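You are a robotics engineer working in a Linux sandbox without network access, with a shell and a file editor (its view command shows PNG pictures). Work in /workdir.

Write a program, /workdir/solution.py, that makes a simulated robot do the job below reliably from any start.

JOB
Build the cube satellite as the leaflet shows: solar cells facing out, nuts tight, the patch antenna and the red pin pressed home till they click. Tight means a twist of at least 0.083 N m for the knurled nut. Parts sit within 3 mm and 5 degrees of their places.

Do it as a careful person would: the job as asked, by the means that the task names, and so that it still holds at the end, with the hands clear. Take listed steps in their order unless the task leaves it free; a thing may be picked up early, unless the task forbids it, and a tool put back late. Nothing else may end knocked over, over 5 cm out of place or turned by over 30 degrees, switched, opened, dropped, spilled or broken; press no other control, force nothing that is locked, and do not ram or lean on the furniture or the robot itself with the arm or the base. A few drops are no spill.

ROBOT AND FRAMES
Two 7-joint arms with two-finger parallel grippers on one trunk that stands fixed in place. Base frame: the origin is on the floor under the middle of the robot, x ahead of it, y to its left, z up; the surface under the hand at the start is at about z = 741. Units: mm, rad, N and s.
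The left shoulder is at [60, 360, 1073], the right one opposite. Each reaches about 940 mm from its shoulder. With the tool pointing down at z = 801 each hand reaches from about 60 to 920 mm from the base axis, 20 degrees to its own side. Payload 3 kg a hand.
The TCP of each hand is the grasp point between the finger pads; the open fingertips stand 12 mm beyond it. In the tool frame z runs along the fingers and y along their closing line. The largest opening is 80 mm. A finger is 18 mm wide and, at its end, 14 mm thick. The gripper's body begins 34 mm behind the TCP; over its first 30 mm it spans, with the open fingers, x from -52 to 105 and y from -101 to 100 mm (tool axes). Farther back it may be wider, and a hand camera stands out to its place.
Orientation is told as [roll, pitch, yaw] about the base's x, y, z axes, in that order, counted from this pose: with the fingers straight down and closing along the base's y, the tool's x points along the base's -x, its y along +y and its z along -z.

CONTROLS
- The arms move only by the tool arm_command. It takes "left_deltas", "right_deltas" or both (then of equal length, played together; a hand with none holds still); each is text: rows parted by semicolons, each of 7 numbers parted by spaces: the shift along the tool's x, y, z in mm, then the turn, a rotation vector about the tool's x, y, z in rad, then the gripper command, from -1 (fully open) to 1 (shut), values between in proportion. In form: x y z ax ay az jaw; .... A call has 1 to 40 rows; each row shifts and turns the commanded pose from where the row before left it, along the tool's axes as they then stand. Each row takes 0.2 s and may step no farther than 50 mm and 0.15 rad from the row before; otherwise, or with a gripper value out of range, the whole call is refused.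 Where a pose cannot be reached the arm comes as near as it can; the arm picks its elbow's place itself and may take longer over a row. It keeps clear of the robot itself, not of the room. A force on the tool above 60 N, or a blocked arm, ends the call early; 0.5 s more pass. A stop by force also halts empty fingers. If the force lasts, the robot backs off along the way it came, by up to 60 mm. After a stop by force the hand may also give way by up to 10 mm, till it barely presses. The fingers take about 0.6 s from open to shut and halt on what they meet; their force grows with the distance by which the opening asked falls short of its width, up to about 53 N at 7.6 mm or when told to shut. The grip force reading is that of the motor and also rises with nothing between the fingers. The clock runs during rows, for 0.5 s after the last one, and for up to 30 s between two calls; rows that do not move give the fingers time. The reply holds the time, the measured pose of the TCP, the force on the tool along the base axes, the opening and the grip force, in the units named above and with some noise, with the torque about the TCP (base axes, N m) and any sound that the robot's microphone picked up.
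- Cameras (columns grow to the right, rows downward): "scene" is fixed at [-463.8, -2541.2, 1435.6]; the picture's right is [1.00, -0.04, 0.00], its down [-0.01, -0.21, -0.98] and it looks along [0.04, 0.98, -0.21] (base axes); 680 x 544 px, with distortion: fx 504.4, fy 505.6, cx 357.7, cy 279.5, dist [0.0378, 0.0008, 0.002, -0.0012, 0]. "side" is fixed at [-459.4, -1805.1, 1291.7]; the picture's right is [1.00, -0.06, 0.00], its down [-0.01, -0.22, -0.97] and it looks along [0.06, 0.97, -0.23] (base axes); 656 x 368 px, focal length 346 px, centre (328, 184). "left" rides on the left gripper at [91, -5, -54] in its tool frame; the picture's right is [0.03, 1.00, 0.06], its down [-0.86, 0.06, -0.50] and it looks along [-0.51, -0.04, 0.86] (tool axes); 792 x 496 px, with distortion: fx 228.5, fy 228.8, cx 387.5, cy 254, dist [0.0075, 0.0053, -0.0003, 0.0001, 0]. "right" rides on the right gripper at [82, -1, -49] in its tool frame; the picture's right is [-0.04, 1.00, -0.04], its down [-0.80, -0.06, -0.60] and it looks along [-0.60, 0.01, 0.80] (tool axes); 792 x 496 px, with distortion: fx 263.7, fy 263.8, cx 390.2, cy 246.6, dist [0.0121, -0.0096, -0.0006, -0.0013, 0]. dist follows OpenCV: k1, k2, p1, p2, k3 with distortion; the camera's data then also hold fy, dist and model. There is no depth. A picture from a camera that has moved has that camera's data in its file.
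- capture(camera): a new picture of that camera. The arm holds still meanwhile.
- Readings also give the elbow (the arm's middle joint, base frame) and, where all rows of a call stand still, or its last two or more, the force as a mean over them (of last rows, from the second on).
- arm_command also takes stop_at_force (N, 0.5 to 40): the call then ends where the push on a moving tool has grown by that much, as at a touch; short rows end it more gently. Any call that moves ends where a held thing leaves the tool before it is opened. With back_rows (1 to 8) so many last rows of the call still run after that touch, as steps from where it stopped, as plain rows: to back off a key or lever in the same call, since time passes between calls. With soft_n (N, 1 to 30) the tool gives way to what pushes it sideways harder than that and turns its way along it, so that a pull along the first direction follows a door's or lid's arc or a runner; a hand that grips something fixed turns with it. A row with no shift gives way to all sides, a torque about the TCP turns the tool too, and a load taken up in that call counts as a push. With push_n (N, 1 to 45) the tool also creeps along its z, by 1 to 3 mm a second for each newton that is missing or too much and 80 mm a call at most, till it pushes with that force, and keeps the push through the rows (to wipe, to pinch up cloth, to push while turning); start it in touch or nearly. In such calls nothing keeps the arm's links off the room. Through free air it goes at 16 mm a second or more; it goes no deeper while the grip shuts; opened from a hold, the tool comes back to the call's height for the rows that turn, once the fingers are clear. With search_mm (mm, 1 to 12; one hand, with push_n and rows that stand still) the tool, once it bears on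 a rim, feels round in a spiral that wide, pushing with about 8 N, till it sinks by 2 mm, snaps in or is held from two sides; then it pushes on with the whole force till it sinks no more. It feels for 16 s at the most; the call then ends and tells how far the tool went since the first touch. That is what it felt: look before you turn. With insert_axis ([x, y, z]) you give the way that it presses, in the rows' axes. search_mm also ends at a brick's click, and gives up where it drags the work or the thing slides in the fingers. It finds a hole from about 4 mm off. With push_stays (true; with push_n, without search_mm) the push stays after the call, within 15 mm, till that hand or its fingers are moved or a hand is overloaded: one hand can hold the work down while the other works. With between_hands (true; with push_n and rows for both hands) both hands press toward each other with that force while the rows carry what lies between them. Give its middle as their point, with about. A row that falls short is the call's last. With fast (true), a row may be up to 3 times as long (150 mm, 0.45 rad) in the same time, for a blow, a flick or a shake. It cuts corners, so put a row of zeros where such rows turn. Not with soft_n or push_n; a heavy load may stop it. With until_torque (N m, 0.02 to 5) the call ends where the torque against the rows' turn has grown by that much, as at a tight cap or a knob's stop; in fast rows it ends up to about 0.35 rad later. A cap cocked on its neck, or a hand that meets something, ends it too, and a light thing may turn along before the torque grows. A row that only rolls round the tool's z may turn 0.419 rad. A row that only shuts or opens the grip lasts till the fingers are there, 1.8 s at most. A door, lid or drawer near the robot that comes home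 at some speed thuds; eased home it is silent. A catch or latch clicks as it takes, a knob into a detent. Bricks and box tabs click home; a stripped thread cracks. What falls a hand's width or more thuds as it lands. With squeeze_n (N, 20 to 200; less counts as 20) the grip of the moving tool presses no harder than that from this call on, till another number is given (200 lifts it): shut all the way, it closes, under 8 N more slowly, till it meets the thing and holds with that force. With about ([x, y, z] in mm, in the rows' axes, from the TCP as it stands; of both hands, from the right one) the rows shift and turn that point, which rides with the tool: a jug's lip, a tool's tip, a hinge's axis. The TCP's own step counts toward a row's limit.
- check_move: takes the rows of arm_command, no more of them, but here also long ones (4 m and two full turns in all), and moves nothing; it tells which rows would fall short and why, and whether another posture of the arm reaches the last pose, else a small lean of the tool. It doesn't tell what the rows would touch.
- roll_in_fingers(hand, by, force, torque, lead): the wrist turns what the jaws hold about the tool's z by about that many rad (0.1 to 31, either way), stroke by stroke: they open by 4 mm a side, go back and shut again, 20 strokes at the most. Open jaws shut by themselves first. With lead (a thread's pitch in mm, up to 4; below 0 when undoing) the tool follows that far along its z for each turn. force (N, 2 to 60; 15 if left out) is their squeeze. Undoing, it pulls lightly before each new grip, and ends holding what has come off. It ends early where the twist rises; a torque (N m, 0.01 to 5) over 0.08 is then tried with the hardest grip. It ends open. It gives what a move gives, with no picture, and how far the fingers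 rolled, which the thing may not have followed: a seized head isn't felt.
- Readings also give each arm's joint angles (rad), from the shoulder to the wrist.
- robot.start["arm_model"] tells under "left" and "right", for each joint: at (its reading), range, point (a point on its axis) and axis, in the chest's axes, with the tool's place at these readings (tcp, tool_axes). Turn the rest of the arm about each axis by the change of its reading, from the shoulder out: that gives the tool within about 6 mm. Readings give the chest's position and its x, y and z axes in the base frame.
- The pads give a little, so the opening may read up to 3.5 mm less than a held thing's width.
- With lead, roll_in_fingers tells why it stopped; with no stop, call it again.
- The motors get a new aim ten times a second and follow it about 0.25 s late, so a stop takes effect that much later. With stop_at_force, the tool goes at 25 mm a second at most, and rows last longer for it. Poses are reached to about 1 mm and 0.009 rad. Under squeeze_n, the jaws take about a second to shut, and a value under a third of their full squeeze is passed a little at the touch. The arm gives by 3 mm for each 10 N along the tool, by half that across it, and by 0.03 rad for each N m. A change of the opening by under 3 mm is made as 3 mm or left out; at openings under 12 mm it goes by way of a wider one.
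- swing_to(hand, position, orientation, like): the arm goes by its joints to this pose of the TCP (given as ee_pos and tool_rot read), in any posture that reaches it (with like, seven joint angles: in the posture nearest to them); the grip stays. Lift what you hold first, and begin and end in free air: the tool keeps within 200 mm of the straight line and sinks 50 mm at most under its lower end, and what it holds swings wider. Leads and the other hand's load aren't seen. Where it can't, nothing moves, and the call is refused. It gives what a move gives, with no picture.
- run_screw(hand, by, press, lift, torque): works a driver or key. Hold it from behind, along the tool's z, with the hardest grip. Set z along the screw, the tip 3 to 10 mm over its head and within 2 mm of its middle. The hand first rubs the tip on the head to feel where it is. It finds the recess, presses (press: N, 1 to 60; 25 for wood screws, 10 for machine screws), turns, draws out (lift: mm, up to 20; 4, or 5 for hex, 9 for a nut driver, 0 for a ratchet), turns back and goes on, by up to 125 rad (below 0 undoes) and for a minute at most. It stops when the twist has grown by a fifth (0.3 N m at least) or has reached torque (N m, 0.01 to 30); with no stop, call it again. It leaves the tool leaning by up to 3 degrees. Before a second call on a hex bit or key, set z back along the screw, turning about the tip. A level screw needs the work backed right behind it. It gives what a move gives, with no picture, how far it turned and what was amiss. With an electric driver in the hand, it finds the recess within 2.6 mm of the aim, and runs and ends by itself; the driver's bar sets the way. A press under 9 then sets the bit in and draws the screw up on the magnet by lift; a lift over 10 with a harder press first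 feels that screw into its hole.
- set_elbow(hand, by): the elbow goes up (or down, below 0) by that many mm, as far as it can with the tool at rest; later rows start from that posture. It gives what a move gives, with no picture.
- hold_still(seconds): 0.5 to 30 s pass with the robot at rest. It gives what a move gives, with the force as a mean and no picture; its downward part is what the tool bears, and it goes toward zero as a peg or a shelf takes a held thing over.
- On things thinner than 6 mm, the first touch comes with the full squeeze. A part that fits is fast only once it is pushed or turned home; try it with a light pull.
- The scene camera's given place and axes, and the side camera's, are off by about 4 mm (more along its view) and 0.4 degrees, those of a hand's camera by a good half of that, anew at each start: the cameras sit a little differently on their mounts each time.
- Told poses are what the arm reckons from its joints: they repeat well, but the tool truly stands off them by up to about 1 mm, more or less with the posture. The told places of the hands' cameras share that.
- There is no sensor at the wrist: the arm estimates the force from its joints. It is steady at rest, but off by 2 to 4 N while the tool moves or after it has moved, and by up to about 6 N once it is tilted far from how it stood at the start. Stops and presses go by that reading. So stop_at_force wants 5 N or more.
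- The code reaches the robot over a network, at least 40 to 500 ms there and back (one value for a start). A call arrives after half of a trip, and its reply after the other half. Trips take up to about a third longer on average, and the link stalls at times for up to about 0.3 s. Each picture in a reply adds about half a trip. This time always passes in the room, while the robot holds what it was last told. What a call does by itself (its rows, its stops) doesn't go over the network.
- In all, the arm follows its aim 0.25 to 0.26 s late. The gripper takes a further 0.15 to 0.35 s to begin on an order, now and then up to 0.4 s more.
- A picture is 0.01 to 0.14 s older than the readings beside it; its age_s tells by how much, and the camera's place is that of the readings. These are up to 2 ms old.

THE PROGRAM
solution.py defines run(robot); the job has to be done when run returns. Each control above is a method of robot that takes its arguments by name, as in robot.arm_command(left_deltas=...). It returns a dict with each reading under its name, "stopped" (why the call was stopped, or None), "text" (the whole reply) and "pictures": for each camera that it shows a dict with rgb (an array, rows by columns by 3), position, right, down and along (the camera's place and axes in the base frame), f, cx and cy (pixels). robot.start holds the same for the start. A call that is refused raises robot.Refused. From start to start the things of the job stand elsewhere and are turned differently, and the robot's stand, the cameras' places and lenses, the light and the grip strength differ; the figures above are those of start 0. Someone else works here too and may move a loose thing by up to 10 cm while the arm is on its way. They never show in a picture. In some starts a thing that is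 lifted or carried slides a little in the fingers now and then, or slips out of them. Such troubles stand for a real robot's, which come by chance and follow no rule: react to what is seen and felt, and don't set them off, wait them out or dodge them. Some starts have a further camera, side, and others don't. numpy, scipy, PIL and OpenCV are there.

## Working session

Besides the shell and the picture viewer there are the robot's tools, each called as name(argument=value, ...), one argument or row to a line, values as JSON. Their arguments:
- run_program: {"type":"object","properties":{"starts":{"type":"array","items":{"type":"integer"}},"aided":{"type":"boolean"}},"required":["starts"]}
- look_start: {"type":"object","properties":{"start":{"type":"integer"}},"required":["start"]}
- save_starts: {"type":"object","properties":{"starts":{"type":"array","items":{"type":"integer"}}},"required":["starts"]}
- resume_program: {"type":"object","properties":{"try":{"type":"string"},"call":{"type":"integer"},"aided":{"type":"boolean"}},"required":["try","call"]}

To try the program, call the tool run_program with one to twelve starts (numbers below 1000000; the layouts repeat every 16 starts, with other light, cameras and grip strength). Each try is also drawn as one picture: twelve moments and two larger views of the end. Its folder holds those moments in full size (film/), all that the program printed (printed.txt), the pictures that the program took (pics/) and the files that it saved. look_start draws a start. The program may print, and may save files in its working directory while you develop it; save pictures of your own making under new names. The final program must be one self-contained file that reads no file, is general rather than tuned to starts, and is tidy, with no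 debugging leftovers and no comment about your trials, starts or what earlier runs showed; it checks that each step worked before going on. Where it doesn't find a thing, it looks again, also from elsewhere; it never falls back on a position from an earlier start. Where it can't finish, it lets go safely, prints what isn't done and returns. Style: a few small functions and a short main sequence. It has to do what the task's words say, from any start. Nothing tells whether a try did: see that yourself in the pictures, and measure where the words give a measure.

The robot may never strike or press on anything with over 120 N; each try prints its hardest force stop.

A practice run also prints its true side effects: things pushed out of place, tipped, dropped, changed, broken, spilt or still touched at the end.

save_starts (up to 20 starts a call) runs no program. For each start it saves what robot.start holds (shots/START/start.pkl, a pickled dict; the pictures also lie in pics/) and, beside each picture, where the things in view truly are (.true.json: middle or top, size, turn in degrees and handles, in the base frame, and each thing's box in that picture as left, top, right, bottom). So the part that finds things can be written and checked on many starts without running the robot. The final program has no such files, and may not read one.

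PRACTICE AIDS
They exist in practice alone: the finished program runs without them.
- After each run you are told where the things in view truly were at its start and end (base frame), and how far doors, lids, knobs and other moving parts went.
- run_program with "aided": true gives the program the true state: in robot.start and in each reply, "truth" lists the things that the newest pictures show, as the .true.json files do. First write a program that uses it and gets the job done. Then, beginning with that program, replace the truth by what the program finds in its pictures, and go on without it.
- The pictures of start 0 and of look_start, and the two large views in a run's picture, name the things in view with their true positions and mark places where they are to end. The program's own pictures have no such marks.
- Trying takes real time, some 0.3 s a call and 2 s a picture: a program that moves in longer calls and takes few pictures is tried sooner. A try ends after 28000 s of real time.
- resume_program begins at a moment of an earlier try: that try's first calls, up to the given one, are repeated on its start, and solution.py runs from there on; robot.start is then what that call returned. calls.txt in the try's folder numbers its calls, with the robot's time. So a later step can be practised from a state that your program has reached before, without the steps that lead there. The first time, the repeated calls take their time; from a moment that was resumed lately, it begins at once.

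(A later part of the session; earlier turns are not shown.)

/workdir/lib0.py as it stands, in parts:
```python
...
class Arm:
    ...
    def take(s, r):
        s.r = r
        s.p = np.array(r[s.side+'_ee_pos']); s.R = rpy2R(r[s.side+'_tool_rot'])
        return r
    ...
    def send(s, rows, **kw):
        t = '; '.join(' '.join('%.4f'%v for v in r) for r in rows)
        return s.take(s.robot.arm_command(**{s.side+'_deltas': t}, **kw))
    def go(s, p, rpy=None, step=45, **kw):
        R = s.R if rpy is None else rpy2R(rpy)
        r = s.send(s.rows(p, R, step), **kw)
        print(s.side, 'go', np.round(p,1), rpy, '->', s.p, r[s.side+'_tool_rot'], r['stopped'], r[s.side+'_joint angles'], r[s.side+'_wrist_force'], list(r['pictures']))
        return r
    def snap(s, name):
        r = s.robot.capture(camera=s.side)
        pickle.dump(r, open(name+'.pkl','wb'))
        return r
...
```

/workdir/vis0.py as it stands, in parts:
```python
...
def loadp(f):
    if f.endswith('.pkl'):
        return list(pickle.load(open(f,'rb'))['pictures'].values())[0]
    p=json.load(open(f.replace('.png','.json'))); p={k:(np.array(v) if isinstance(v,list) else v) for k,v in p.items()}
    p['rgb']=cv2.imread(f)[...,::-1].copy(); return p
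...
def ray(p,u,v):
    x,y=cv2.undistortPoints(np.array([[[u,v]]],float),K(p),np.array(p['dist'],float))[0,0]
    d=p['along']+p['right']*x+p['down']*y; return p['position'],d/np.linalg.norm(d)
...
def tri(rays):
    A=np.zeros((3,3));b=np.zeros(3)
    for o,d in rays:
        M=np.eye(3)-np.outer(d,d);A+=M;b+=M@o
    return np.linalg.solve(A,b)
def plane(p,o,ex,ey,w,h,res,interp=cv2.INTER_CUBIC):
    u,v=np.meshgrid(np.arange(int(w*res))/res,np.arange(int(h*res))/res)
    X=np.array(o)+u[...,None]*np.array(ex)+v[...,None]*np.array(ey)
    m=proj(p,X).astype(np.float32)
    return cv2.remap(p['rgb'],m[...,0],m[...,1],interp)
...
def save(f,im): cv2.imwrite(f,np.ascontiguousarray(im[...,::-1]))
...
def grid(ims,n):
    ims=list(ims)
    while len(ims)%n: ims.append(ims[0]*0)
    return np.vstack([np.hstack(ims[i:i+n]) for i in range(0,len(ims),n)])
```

View /workdir/v/t.png

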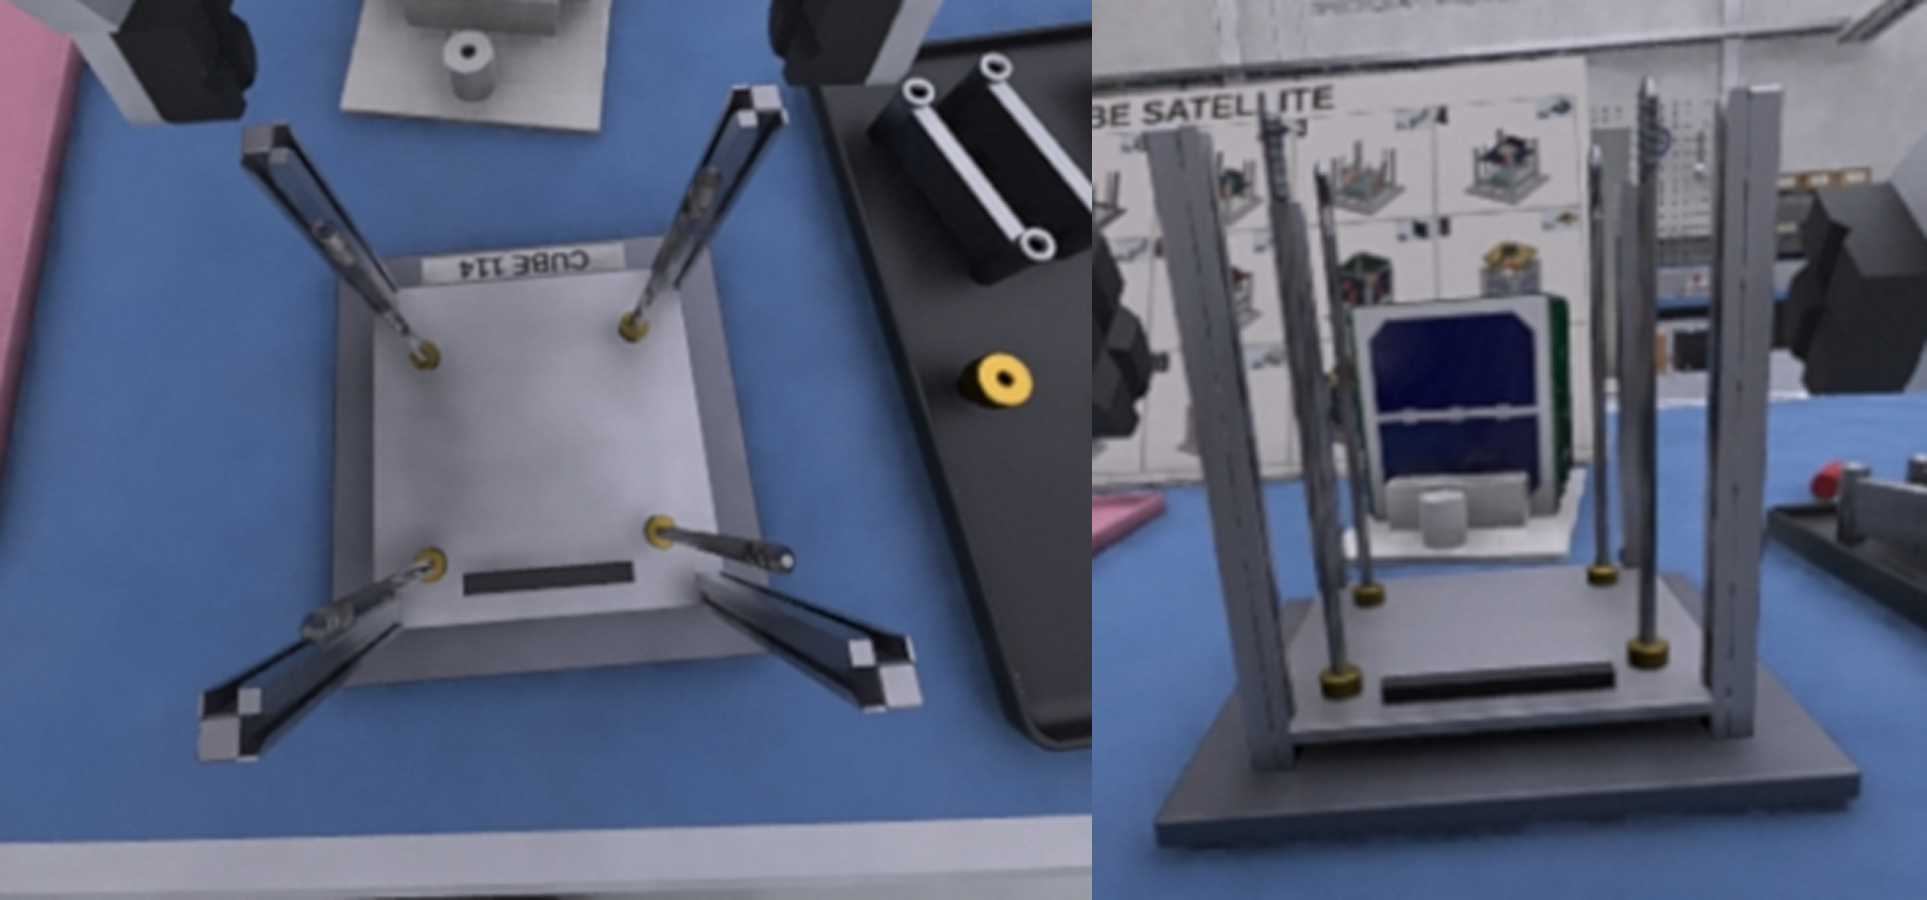

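View /workdir/v/t2.png

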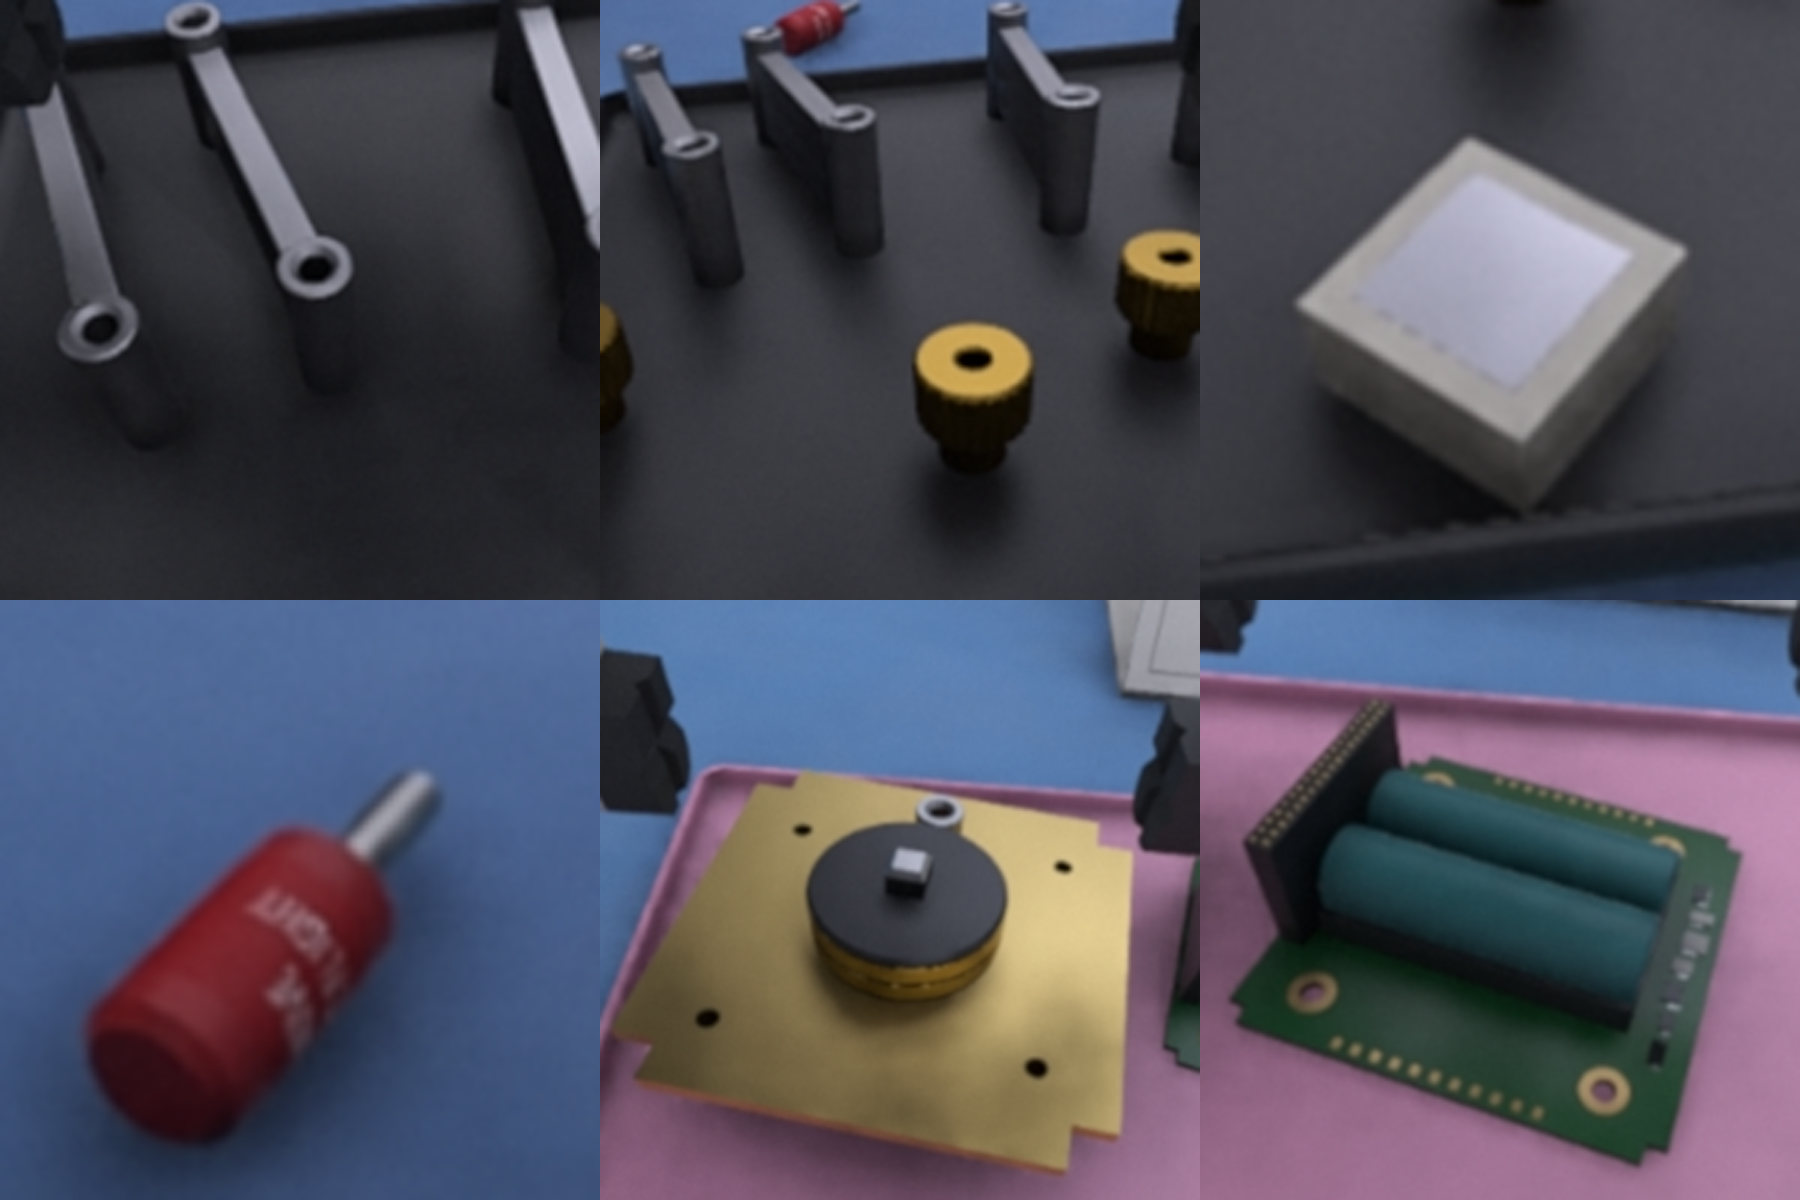

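```bash
cd /workdir
python3 - <<'EOF'
from vis0 import *
import glob
out=[]
for s in range(16):
    T=[t for f in glob.glob(f'shots/{s}/pics/*.true.json') for t in json.load(open(f))['things']]
    z=[t for t in T if t['name']=='satellite frame'][0]['foot_top_z'][0]
    res=0.42
    ims=[plane(loadp(f'shots/{s}/pics/000_{c}.png'),[1020,570,z],[0,-1,0],[-1,0,0],1140,620,res,cv2.INTER_LINEAR) for c in('left','right')]
    im=ims[0].copy(); h=int((570-0)*res); im[:,h:]=ims[1][:,h:]
    P=lambda x,y:(int((570-y)*res),int((1020-x)*res))
    for y in(360,-360): cv2.circle(im,P(60,y),int(795*res),(255,255,0),1)
    for t in T:
        c=t['centre'];a=np.radians(t['yaw']);w,d=t['size'][:2]
        if t['name'] in('satellite frame','solar panel'):
            q=[P(c[0]+i*w/2*np.cos(a)-j*d/2*np.sin(a),c[1]+i*w/2*np.sin(a)+j*d/2*np.cos(a)) for i,j in[(1,1),(1,-1),(-1,-1),(-1,1)]]
            cv2.polylines(im,[np.array(q)],True,(0,255,0),1)
    cv2.putText(im,str(s),(5,20),0,0.7,(255,0,0),2); cv2.drawMarker(im,P(600,0),(255,0,0))
    out.append(im)
save('v/t.png',grid(out,4))
EOF
```

```text
(no output)
```

View /workdir/v/t.png

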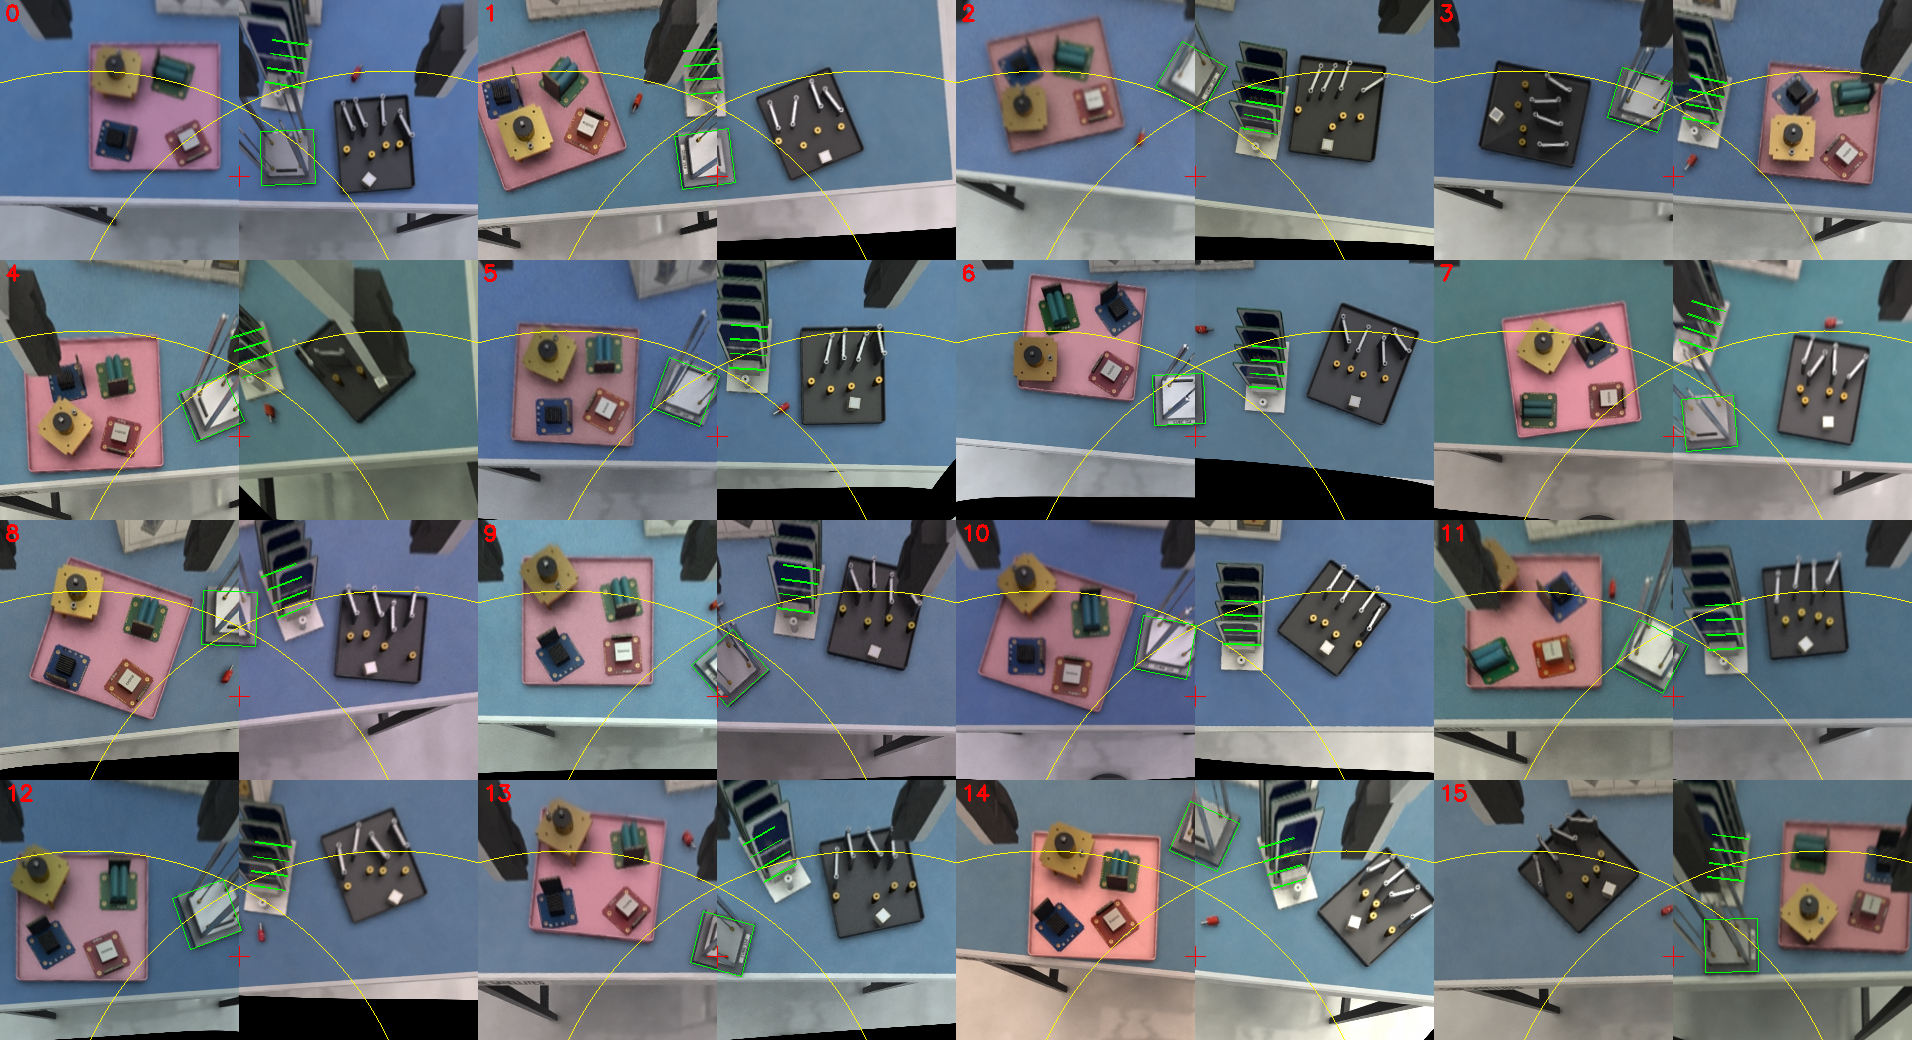

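```bash
cd /workdir && python3 - <<'EOF'
from vis0 import *
import glob
names={}
for f in glob.glob('runs/*/*.pkl'):
    r=pickle.load(open(f,'rb'))
    for t in r.get('truth',[]): names[t['name']]=t
for n,t in names.items(): print(t)
d='runs/004_start0/'
g=lambda n:loadp(d+n+'.pkl')
f=lambda p,U,V:ray(p,791-U,495-V)
f0,f1,f4,f2,f7=g('f0'),g('f1'),g('f4'),g('f2'),g('f7')
print('tube top',tri([f(f0,384,190),f(f1,1166-792,90),f(f4,573,771-496),f(f2,200+468/2.6,150+51/2.6)]))
print('rail',tri([f(f2,200+900/2.6,150+685/2.6),f(f4,279,805-496),f(f1,1289-792,275)]))
print('rod tip',tri([f(f2,200+787/2.6,150+561/2.6),f(f7,280+(1647-1092)/3.214,60+78/3.214)]))
print('standoff',tri([f(f2,200+658/2.6,150+531/2.6),f(f7,280+(1647-1092)/3.214,60+648/3.214),f(f4,367,849-496)]))
EOF
```

```text
{'name': 'satellite frame', 'centre': [645.0, -115.0, 804.0], 'size': [127.0, 127.0, 125.0], 'yaw': 92.0, 'tilt': 0, 'foot_top_z': [741.0, 866.0]}
{'name': 'battery board', 'centre': [829.0, 164.0, 759.0], 'size': [86.0, 86.0, 29.0], 'yaw': -17.0, 'tilt': 0, 'foot_top_z': [745.0, 774.0]}
{'name': 'spacer bar', 'centre': [702.0, -382.0, 759.0], 'size': [10.0, 68.0, 27.0], 'yaw': 117.0, 'tilt': 0, 'foot_top_z': [745.0, 773.0]}
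{'name': 'computer board', 'centre': [681.0, 295.0, 759.0], 'size': [86.0, 86.0, 29.0], 'yaw': 168.0, 'tilt': 0, 'foot_top_z': [745.0, 774.0]}
{'name': 'radio board', 'centre': [675.0, 128.0, 753.0], 'size': [86.0, 86.0, 16.0], 'yaw': 116.0, 'tilt': 0, 'foot_top_z': [745.0, 760.0]}
{'name': 'antenna deck', 'centre': [812.0, 284.0, 769.0], 'size': [98.0, 98.0, 48.0], 'yaw': 80.0, 'tilt': 0, 'foot_top_z': [745.0, 793.0]}
{'name': 'solar panel', 'centre': [919.0, -121.0, 792.0], 'size': [86.0, 2.0, 92.0], 'yaw': -99.0, 'tilt': 1, 'foot_top_z': [746.0, 838.0]}
{'name': 'knurled nut', 'centre': [663.0, -342.0, 754.0], 'size': [16.0, 16.0, 17.0], 'yaw': -165.0, 'tilt': 0, 'foot_top_z': [745.0, 762.0]}
{'name': 'patch antenna', 'centre': [588.0, -305.0, 751.0], 'size': [24.0, 24.0, 12.0], 'yaw': -39.0, 'tilt': 0, 'foot_top_z': [745.0, 757.0]}
{'name': 'safety pin', 'centre': [847.0, -279.0, 748.0], 'size': [14.0, 14.0, 43.0], 'yaw': -32.0, 'tilt': 90, 'foot_top_z': [741.0, 755.0]}
{'name': 'pink kit tray', 'centre': [758.0, 206.0, 747.0], 'size': [301.0, 291.0, 11.0], 'yaw': -90.0, 'tilt': 0, 'foot_top_z': [741.0, 752.0]}
{'name': 'panel rack', 'centre': [848.0, -110.0, 753.0], 'size': [98.0, 176.0, 24.0], 'yaw': -99.0, 'tilt': 0, 'foot_top_z': [741.0, 766.0]}
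tube top [770.4794561  -98.96854813 763.50166276]
rail [ 600.44204762 -159.91794558  857.54334812]
rod tip [ 616.43539193 -146.77654911  861.71751771]
standoff [ 616.93397625 -146.75246409  758.39502145]
```

```bash
cd /workdir && cat >> lib0.py <<'EOF'
def jaw(a, w, n=4, **kw):
    a.jaw = 1-w/40
    r = a.send([[0,0,0,0,0,0,a.jaw]]*n, **kw); print('jaw',w,'->',r[a.side+'_gripper_width'],r[a.side+'_finger_force'],r[a.side+'_wrist_force'],r['stopped']); return r
def still(a,t=1):
    r=a.take(a.robot.hold_still(seconds=t)); print('still',a.p,r[a.side+'_wrist_force'],r[a.side+'_ft_torque'],r[a.side+'_gripper_width']); return r
def show(r,names):
    for t in r.get('truth',[]):
        if any(n in t['name'] for n in names): print('   ',t['name'],t['centre'],t['yaw'],t['tilt'],t['foot_top_z'])
EOF
cat lib0.py > solution.py; cat >> solution.py <<'EOF'
def run(robot):
    L, R = Arm(robot,'left'), Arm(robot,'right')
    L.go([500,400,1000],[0,0,0])
    R.go([600,-115,1000],[0,0,0])
    y=np.radians(92)
    R.go([646,-144,900],[0,0,y]); still(R)
    R.go([646,-144,855],[0,0,y],step=10,stop_at_force=8); still(R)
    jaw(R,0); still(R)
    R.go([646,-144,875],[0,0,y],step=5); still(R); show(R.snap('a'),['frame'])
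    R.go([646,-144,900],[0,0,y],step=10); still(R)
    R.go([616,0,900],[0,0,y-0.7],step=20); still(R); show(R.snap('b'),['frame'])
    R.go([616,0,853],[0,0,y-0.7],step=5,stop_at_force=8); still(R)
    jaw(R,80); R.go([616,0,920],[0,0,y-0.7]); show(R.snap('c'),['frame'])
    R.go([740,-100,920],[0,-0.3,0]); jaw(R,40)
    R.go([755,-99,800],[0,-0.3,0]); show(R.snap('d'),['rack'])
    R.go([769,-99,763],[0,-0.3,0],step=10,stop_at_force=8); still(R)
    jaw(R,0); still(R)
    R.go([690,-99,763],[0,-0.3,0],step=10,stop_at_force=15); still(R); show(R.snap('e'),['rack'])
    R.go(R.p+[0,0,15],[0,-0.3,0],step=5,stop_at_force=15); still(R); show(R.snap('f'),['rack'])
    R.go(R.p-[0,0,15],[0,-0.3,0],step=5,stop_at_force=15)
    jaw(R,40); R.go(R.p+[-20,0,100],[0,-0.3,0]); show(R.snap('g'),['rack','frame'])
EOF
```

```text
(no output)
```

run_program(
  starts=[0],
  aided=true,
)

```text
start 0: the program ran to its end; ended at 60 s after 39 calls; force stops 0; side effects: none; picture: runs/005_start0/film.png
truly, at the start (base frame, mm): satellite frame middle [645.0, -115.0, 804.0], turned 92.0 degrees; battery board middle [829.0, 164.0, 759.0], turned -17.0 degrees; spacer bar middle [718.0, -256.0, 759.0], turned -68.0 degrees; spacer bar middle [726.0, -283.0, 759.0], turned -68.0 degrees; computer board middle [681.0, 295.0, 759.0], turned 168.0 degrees; spacer bar middle [731.0, -333.0, 759.0], turned 94.0 degrees; spacer bar middle [702.0, -382.0, 759.0], turned 117.0 degrees; radio board middle [675.0, 128.0, 753.0], turned 116.0 degrees; antenna deck middle [812.0, 284.0, 769.0], turned 80.0 degrees; solar panel middle [818.0, -105.0, 792.0], turned -99.0 degrees; solar panel middle [852.0, -110.0, 792.0], turned -99.0 degrees; solar panel middle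 [886.0, -116.0, 792.0], turned -99.0 degrees; solar panel middle [919.0, -121.0, 792.0], turned -99.0 degrees; knurled nut middle [654.0, -253.0, 754.0], turned -36.0 degrees; knurled nut middle [642.0, -310.0, 754.0], turned 131.0 degrees; knurled nut middle [663.0, -342.0, 754.0], turned -165.0 degrees
truly, at the end (base frame, mm): satellite frame middle [634.0, 23.0, 810.0], turned 43.0 degrees; battery board middle [829.0, 164.0, 759.0], turned -17.0 degrees; spacer bar middle [718.0, -256.0, 759.0], turned -68.0 degrees; spacer bar middle [726.0, -283.0, 759.0], turned -68.0 degrees; computer board middle [681.0, 295.0, 759.0], turned 168.0 degrees; spacer bar middle [731.0, -333.0, 759.0], turned 94.0 degrees; spacer bar middle [702.0, -382.0, 759.0], turned 117.0 degrees; radio board middle [677.0, 132.0, 753.0], turned 116.0 degrees; antenna deck middle [812.0, 284.0, 769.0], turned 80.0 degrees; solar panel middle [740.0, -106.0, 792.0], turned -101.0 degrees; solar panel middle [773.0, -113.0, 792.0], turned -101.0 degrees; solar panel middle [807.0, -119.0, 792.0], turned -101.0 degrees; solar panel middle [840.0, -125.0, 792.0], turned -101.0 degrees; knurled nut middle [654.0, -253.0, 754.0], turned -36.0 degrees; knurled nut middle [642.0, -310.0, 754.0], turned 131.0 degrees; knurled nut middle [663.0, -342.0, 754.0], turned -165.0 degrees
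6, 0.853, -0.236] [0.3, -2.2, -3.6] []
still [615.1  -0.  900.2] [-0.4, -2.9, -2.7] [0.15, -0.01, -0.07] 62.2
    satellite frame [634.0, 23.0, 849.0] 52.0 0 [786.0, 912.0]
right go [616   0 853] [0, 0, np.float64(0.9057029118347832)] -> [ 6.163e+02 -8.000e-01  8.643e+02] [-0.002, -0.009, 0.906] stopped in row 10 (right hand): the force on the tool changed by as much as was asked; the commanded pose now lies on the row's line, as far along as the tool got [0.365, 0.609, 0.23, 1.772, -0.187, 0.771, -0.218] [-0.7, -1.1, -4.7] []
still [ 6.164e+02 -6.000e-01  8.648e+02] [1.6, -1.1, -4.7] [-0.24, 0.37, -0.01] 62.2
jaw 80 -> 80.0 0.2 [0.0, 0.5, 0.1] None
right go [616   0 920] [0, 0, np.float64(0.9057029118347832)] -> [6.147e+02 4.000e-01 9.198e+02] [0.0, 0.005, 0.906] None [0.356, 0.525, 0.248, 1.751, -0.161, 0.892, -0.23] [1.4, -3.6, -1.9] []
    satellite frame [639.0, 26.0, 811.0] 51.0 5 [740.0, 881.0]
right go [ 740 -100  920] [0, -0.3, 0] -> [740.8 -99.3 919.9] [0.0, -0.302, -0.004] None [0.414, 0.597, -0.042, 1.7, -0.164, 0.569, 0.511] [1.6, -3.4, -0.1] []
jaw 40 -> 40.0 0.1 [0.3, -4.3, 1.2] None
right go [755 -99 800] [0, -0.3, 0] -> [754.9 -99.5 798.9] [0.0, -0.299, -0.002] None [0.41, 0.857, -0.054, 1.592, -0.171, 0.419, 0.529] [2.1, -2.5, 0.1] []
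right go [769 -99 763] [0, -0.3, 0] -> [769.  -99.2 763.4] [0.0, -0.3, -0.002] None [0.4, 0.972, -0.052, 1.485, -0.166, 0.41, 0.52] [0.9, -1.2, -0.4] []
still [768.9 -99.2 763.3] [1.1, -1.2, -0.7] [-0.11, 0.1, 0.0] 40.0
jaw 0 -> 17.1 53.1 [0.1, -2.4, -0.5] None
still [768.9 -99.2 763.3] [-0.9, -2.3, 1.2] [-0.29, 0.22, 0.02] 17.1
right go [690 -99 763] [0, -0.3, 0] -> [690.4 -98.7 763.5] [-0.002, -0.297, 0.0] None [0.49, 0.801, -0.106, 1.833, -0.194, 0.246, 0.609] [3.2, -3.0, -0.4] []
still [690.3 -98.6 763.5] [3.5, -3.1, -0.2] [0.12, 0.27, 0.09] 17.1
right go [690.3 -98.6 778.5] [0, -0.3, 0] -> [690.1 -98.  779.2] [0.002, -0.299, -0.004] None [0.49, 0.764, -0.103, 1.85, -0.19, 0.262, 0.607] [0.3, -2.0, -3.7] []
still [690.1 -98.  779. ] [-0.2, -2.2, -3.3] [0.28, 0.06, 0.13] 17.0
right go [690.1 -98.  764. ] [0, -0.3, 0] -> [689.8 -97.5 764.5] [-0.004, -0.311, -0.004] None [0.511, 0.799, -0.126, 1.841, -0.199, 0.229, 0.628] [1.8, -1.6, -0.3] []
jaw 40 -> 40.2 0.1 [0.0, -3.1, 2.7] None
right go [669.9 -98.4 863.6] [0, -0.3, 0] -> [669.3 -98.2 863. ] [0.005, -0.3, 0.003] None [0.506, 0.538, -0.101, 1.984, -0.192, 0.351, 0.593] [-0.2, -0.5, -1.4] []
    satellite frame [634.0, 23.0, 810.0] 43.0 5 [740.0, 880.0]
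```

```bash
cd /workdir && cut -c1-210 $(ls -d runs/* | tail -1)/printed.txt
```

```text
left go [ 500  400 1000] [0, 0, 0] -> [500.  400.5 999.4] [-0.003, 0.0, -0.002] None [0.099, -0.223, -0.192, 2.515, -0.052, 0.846, -0.054] [1.1, 0.1, 2.8] []
right go [ 600 -115 1000] [0, 0, 0] -> [ 599.9 -114.7  999.5] [-0.004, 0.003, 0.0] None [0.262, 0.213, 0.173, 1.986, -0.045, 0.951, 0.459] [0.2, -2.2, 0.4] []
right go [ 646 -144  900] [0, 0, np.float64(1.6057029118347832)] -> [ 646.3 -143.2  900.6] [-0.002, -0.009, 1.61] None [0.04, 0.463, 0.332, 1.925, -0.195, 0.782, -1.129] [0.2, 0.4, 1.8] []
still [ 646.4 -143.5  900.7] [0.0, 0.2, 0.8] [-0.22, -0.01, -0.12] 80.0
right go [ 646 -144  855] [0, 0, np.float64(1.6057029118347832)] -> [ 645.9 -143.7  855.2] [0.0, 0.0, 1.604] None [0.065, 0.545, 0.302, 1.927, -0.241, 0.705, -1.094] [0.8, -0.7, 3.0] []
still [ 646.  -143.7  855.2] [0.8, -0.9, 2.9] [-0.07, 0.26, 0.07] 80.0
jaw 0 -> 62.2 52.8 [-1.9, -3.3, 1.3] None
still [ 646.1 -144.2  855. ] [-0.7, -1.5, -0.7] [0.22, 0.0, -0.02] 62.2
right go [ 646 -144  875] [0, 0, np.float64(1.6057029118347832)] -> [ 645.9 -144.1  874.6] [-0.005, 0.003, 1.6] None [0.059, 0.504, 0.311, 1.932, -0.232, 0.735, -1.096] [0.3, -0.8, -5.7] []
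still [ 646.  -144.   874.7] [0.2, -0.8, -5.4] [-0.17, 0.08, -0.01] 62.2
    satellite frame [646.0, -115.0, 823.0] 91.0 0 [760.0, 886.0]
right go [ 646 -144  900] [0, 0, np.float64(1.6057029118347832)] -> [ 646.3 -143.9  900.1] [0.003, -0.002, 1.6] None [0.044, 0.464, 0.328, 1.922, -0.202, 0.791, -1.117] [2.3, -1.3, -5.1] []
still [ 646.3 -143.9  899.9] [2.2, -1.3, -5.0] [-0.16, 0.37, -0.26] 62.2
right go [616   0 900] [0, 0, np.float64(0.9057029118347832)] -> [ 6.153e+02 -2.000e-01  9.000e+02] [0.004, 0.002, 0.911] None [0.356, 0.553, 0.244, 1.759, -0.166, 0.853, -0.236] [0.3, -2.2, -3.6] []
still [615.1  -0.  900.2] [-0.4, -2.9, -2.7] [0.15, -0.01, -0.07] 62.2
    satellite frame [634.0, 23.0, 849.0] 52.0 0 [786.0, 912.0]
right go [616   0 853] [0, 0, np.float64(0.9057029118347832)] -> [ 6.163e+02 -8.000e-01  8.643e+02] [-0.002, -0.009, 0.906] stopped in row 10 (right hand): the force on the tool changed by as much as was asked;
still [ 6.164e+02 -6.000e-01  8.648e+02] [1.6, -1.1, -4.7] [-0.24, 0.37, -0.01] 62.2
jaw 80 -> 80.0 0.2 [0.0, 0.5, 0.1] None
right go [616   0 920] [0, 0, np.float64(0.9057029118347832)] -> [6.147e+02 4.000e-01 9.198e+02] [0.0, 0.005, 0.906] None [0.356, 0.525, 0.248, 1.751, -0.161, 0.892, -0.23] [1.4, -3.6, -1.9] []
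    satellite frame [639.0, 26.0, 811.0] 51.0 5 [740.0, 881.0]
right go [ 740 -100  920] [0, -0.3, 0] -> [740.8 -99.3 919.9] [0.0, -0.302, -0.004] None [0.414, 0.597, -0.042, 1.7, -0.164, 0.569, 0.511] [1.6, -3.4, -0.1] []
jaw 40 -> 40.0 0.1 [0.3, -4.3, 1.2] None
right go [755 -99 800] [0, -0.3, 0] -> [754.9 -99.5 798.9] [0.0, -0.299, -0.002] None [0.41, 0.857, -0.054, 1.592, -0.171, 0.419, 0.529] [2.1, -2.5, 0.1] []
right go [769 -99 763] [0, -0.3, 0] -> [769.  -99.2 763.4] [0.0, -0.3, -0.002] None [0.4, 0.972, -0.052, 1.485, -0.166, 0.41, 0.52] [0.9, -1.2, -0.4] []
still [768.9 -99.2 763.3] [1.1, -1.2, -0.7] [-0.11, 0.1, 0.0] 40.0
jaw 0 -> 17.1 53.1 [0.1, -2.4, -0.5] None
still [768.9 -99.2 763.3] [-0.9, -2.3, 1.2] [-0.29, 0.22, 0.02] 17.1
right go [690 -99 763] [0, -0.3, 0] -> [690.4 -98.7 763.5] [-0.002, -0.297, 0.0] None [0.49, 0.801, -0.106, 1.833, -0.194, 0.246, 0.609] [3.2, -3.0, -0.4] []
still [690.3 -98.6 763.5] [3.5, -3.1, -0.2] [0.12, 0.27, 0.09] 17.1
right go [690.3 -98.6 778.5] [0, -0.3, 0] -> [690.1 -98.  779.2] [0.002, -0.299, -0.004] None [0.49, 0.764, -0.103, 1.85, -0.19, 0.262, 0.607] [0.3, -2.0, -3.7] []
still [690.1 -98.  779. ] [-0.2, -2.2, -3.3] [0.28, 0.06, 0.13] 17.0
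right go [690.1 -98.  764. ] [0, -0.3, 0] -> [689.8 -97.5 764.5] [-0.004, -0.311, -0.004] None [0.511, 0.799, -0.126, 1.841, -0.199, 0.229, 0.628] [1.8, -1.6, -0.3] []
jaw 40 -> 40.2 0.1 [0.0, -3.1, 2.7] None
right go [669.9 -98.4 863.6] [0, -0.3, 0] -> [669.3 -98.2 863. ] [0.005, -0.3, 0.003] None [0.506, 0.538, -0.101, 1.984, -0.192, 0.351, 0.593] [-0.2, -0.5, -1.4] []
    satellite frame [634.0, 23.0, 810.0] 43.0 5 [740.0, 880.0]
```

```bash
cd /workdir
cat lib0.py > solution.py; cat >> solution.py <<'EOF'
def run(robot):
    np.set_printoptions(suppress=True,precision=3)
    R = Arm(robot,'right')
    def s(rows,tag,**kw):
        r=R.send(rows,**kw); print(tag,r['time_s'],R.p,r['right_tool_rot'],r['right_wrist_force'],r['stopped'])
    R.go([640,-50,950],[0,0,0])
    for i in range(4): s([[0,0,0,0,0,0,-1]],'zero')
    for i in range(6): s([[-0.3,0,0,0,0,0,-1]],'x+.3')
    for i in range(6): s([[0.3,0,0,0,0,0,-1]],'x-.3')
    for i in range(4): s([[0,0.5,0,0,0,0,-1]],'y+.5')
    for i in range(4): s([[0,-0.5,0,0,0,0,-1]],'y-.5')
    for i in range(4): s([[0,0,0,0.003,0,0,-1]],'rx.003')
    for i in range(4): s([[0,0,0,-0.003,0,0,-1]],'rx-.003')
    for i in range(6): s([[0,0,1,0,0,0,-1]]*3,'z-3')
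    for i in range(2): s([[0,0,-9,0,0,0,-1]],'z+9')
    for i in range(3): s([[0,0,2,0,0,0,-1]]*3,'z-6 sf',stop_at_force=8)
    for i in range(3):
        s([[0,0,-40,0,0,0,-1]],'up'); s([[0,0,40,0,0,0,-1]],'down')
    for i in range(3):
        s([[0,40,0,0,0,0,-1]]*3,'left'); s([[0,-40,0,0,0,0,-1]]*3,'right')
    for i in range(3):
        c=robot.capture(camera='right')['pictures']['right']; print(c['position'],c['along'].tolist(),c['right'].tolist())
    print(robot.check_move(right_deltas='-300 0 0 0 0 0 -1'))
EOF
```

```text
(no output)
```

run_program(
  starts=[0],
  aided=true,
)

```text
start 0: the program ran to its end; ended at 60 s after 60 calls; force stops 0; side effects: none; picture: runs/006_start0/film.png
truly, at the start (base frame, mm): satellite frame middle [645.0, -115.0, 804.0], turned 92.0 degrees; battery board middle [829.0, 164.0, 759.0], turned -17.0 degrees; spacer bar middle [718.0, -256.0, 759.0], turned -68.0 degrees; spacer bar middle [726.0, -283.0, 759.0], turned -68.0 degrees; computer board middle [681.0, 295.0, 759.0], turned 168.0 degrees; spacer bar middle [731.0, -333.0, 759.0], turned 94.0 degrees; spacer bar middle [702.0, -382.0, 759.0], turned 117.0 degrees; radio board middle [675.0, 128.0, 753.0], turned 116.0 degrees; antenna deck middle [812.0, 284.0, 769.0], turned 80.0 degrees; solar panel middle [818.0, -105.0, 792.0], turned -99.0 degrees; solar panel middle [852.0, -110.0, 792.0], turned -99.0 degrees; solar panel middle [886.0, -116.0, 792.0], turned -99.0 degrees; solar panel middle [919.0, -121.0, 792.0], turned -99.0 degrees; knurled nut middle [654.0, -253.0, 754.0], turned -36.0 degrees; knurled nut middle [642.0, -310.0, 754.0], turned 131.0 degrees; knurled nut middle [663.0, -342.0, 754.0], turned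 -165.0 degrees
truly, at the end (base frame, mm): satellite frame middle [645.0, -115.0, 804.0], turned 92.0 degrees; battery board middle [829.0, 164.0, 759.0], turned -17.0 degrees; spacer bar middle [718.0, -256.0, 759.0], turned -68.0 degrees; spacer bar middle [726.0, -283.0, 759.0], turned -68.0 degrees; computer board middle [681.0, 295.0, 759.0], turned 168.0 degrees; spacer bar middle [731.0, -333.0, 759.0], turned 94.0 degrees; spacer bar middle [702.0, -382.0, 759.0], turned 117.0 degrees; radio board middle [675.0, 128.0, 753.0], turned 116.0 degrees; antenna deck middle [812.0, 284.0, 769.0], turned 80.0 degrees; solar panel middle [818.0, -105.0, 792.0], turned -99.0 degrees; solar panel middle [852.0, -110.0, 792.0], turned -99.0 degrees; solar panel middle [886.0, -116.0, 792.0], turned -99.0 degrees; solar panel middle [919.0, -121.0, 792.0], turned -99.0 degrees; knurled nut middle [654.0, -253.0, 754.0], turned -36.0 degrees; knurled nut middle [642.0, -310.0, 754.0], turned 131.0 degrees; knurled nut middle [663.0, -342.0, 754.0], turned -165.0 degrees
o clear posture reaches the last pose from here)', 'right hand would fall short': 'row 1 (row 1: the arm is stretched; short by 130.0 mm and 0.0 rad; no clear posture reaches the last pose from here)', 'truth': [{'name': 'satellite frame', 'centre': [645.0, -115.0, 804.0], 'size': [127.0, 127.0, 125.0], 'yaw': 92.0, 'tilt': 0, 'foot_top_z': [741.0, 866.0]}, {'name': 'battery board', 'centre': [829.0, 164.0, 759.0], 'size': [86.0, 86.0, 29.0], 'yaw': -17.0, 'tilt': 0, 'foot_top_z': [745.0, 774.0]}, {'name': 'spacer bar', 'centre': [718.0, -256.0, 759.0], 'size': [10.0, 68.0, 27.0], 'yaw': -68.0, 'tilt': 0, 'foot_top_z': [745.0, 773.0]}, {'name': 'spacer bar', 'centre': [726.0, -283.0, 759.0], 'size': [10.0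, 68.0, 27.0], 'yaw': -68.0, 'tilt': 0, 'foot_top_z': [745.0, 773.0]}, {'name': 'computer board', 'centre': [681.0, 295.0, 759.0], 'size': [86.0, 86.0, 29.0], 'yaw': 168.0, 'tilt': 0, 'foot_top_z': [745.0, 774.0]}, {'name': 'spacer bar', 'centre': [731.0, -333.0, 759.0], 'size': [10.0, 68.0, 27.0], 'yaw': 94.0, 'tilt': 0, 'foot_top_z': [745.0, 773.0]}, {'name': 'spacer bar', 'centre': [702.0, -382.0, 759.0], 'size': [10.0, 68.0, 27.0], 'yaw': 117.0, 'tilt': 0, 'foot_top_z': [745.0, 773.0]}, {'name': 'radio board', 'centre': [675.0, 128.0, 753.0], 'size': [86.0, 86.0, 16.0], 'yaw': 116.0, 'tilt': 0, 'foot_top_z': [745.0, 760.0]}, {'name': 'antenna deck', 'centre': [812.0, 284.0, 769.0], 'size': [98.0, 98.0, 48.0], 'yaw': 80.0, 'tilt': 0, 'foot_top_z': [745.0, 793.0]}, {'name': 'solar panel', 'centre': [818.0, -105.0, 792.0], 'size': [86.0, 2.0, 92.0], 'yaw': -99.0, 'tilt': 1, 'foot_top_z': [746.0, 838.0]}, {'name': 'solar panel', 'centre': [852.0, -110.0, 792.0], 'size': [86.0, 2.0, 92.0], 'yaw': -99.0, 'tilt': 1, 'foot_top_z': [746.0, 838.0]}, {'name': 'solar panel', 'centre': [886.0, -116.0, 792.0], 'size': [86.0, 2.0, 92.0], 'yaw': -99.0, 'tilt': 1, 'foot_top_z': [746.0, 838.0]}, {'name': 'solar panel', 'centre': [919.0, -121.0, 792.0], 'size': [86.0, 2.0, 92.0], 'yaw': -99.0, 'tilt': 1, 'foot_top_z': [746.0, 838.0]}, {'name': 'knurled nut', 'centre': [654.0, -253.0, 754.0], 'size': [16.0, 16.0, 17.0], 'yaw': -36.0, 'tilt': 0, 'foot_top_z': [745.0, 762.0]}, {'name': 'knurled nut', 'centre': [642.0, -310.0, 754.0], 'size': [16.0, 16.0, 17.0], 'yaw': 131.0, 'tilt': 0, 'foot_top_z': [745.0, 762.0]}, {'name': 'knurled nut', 'centre': [663.0, -342.0, 754.0], 'size': [16.0, 16.0, 17.0], 'yaw': -165.0, 'tilt': 0, 'foot_top_z': [745.0, 762.0]}], 'pictures': {}}
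```

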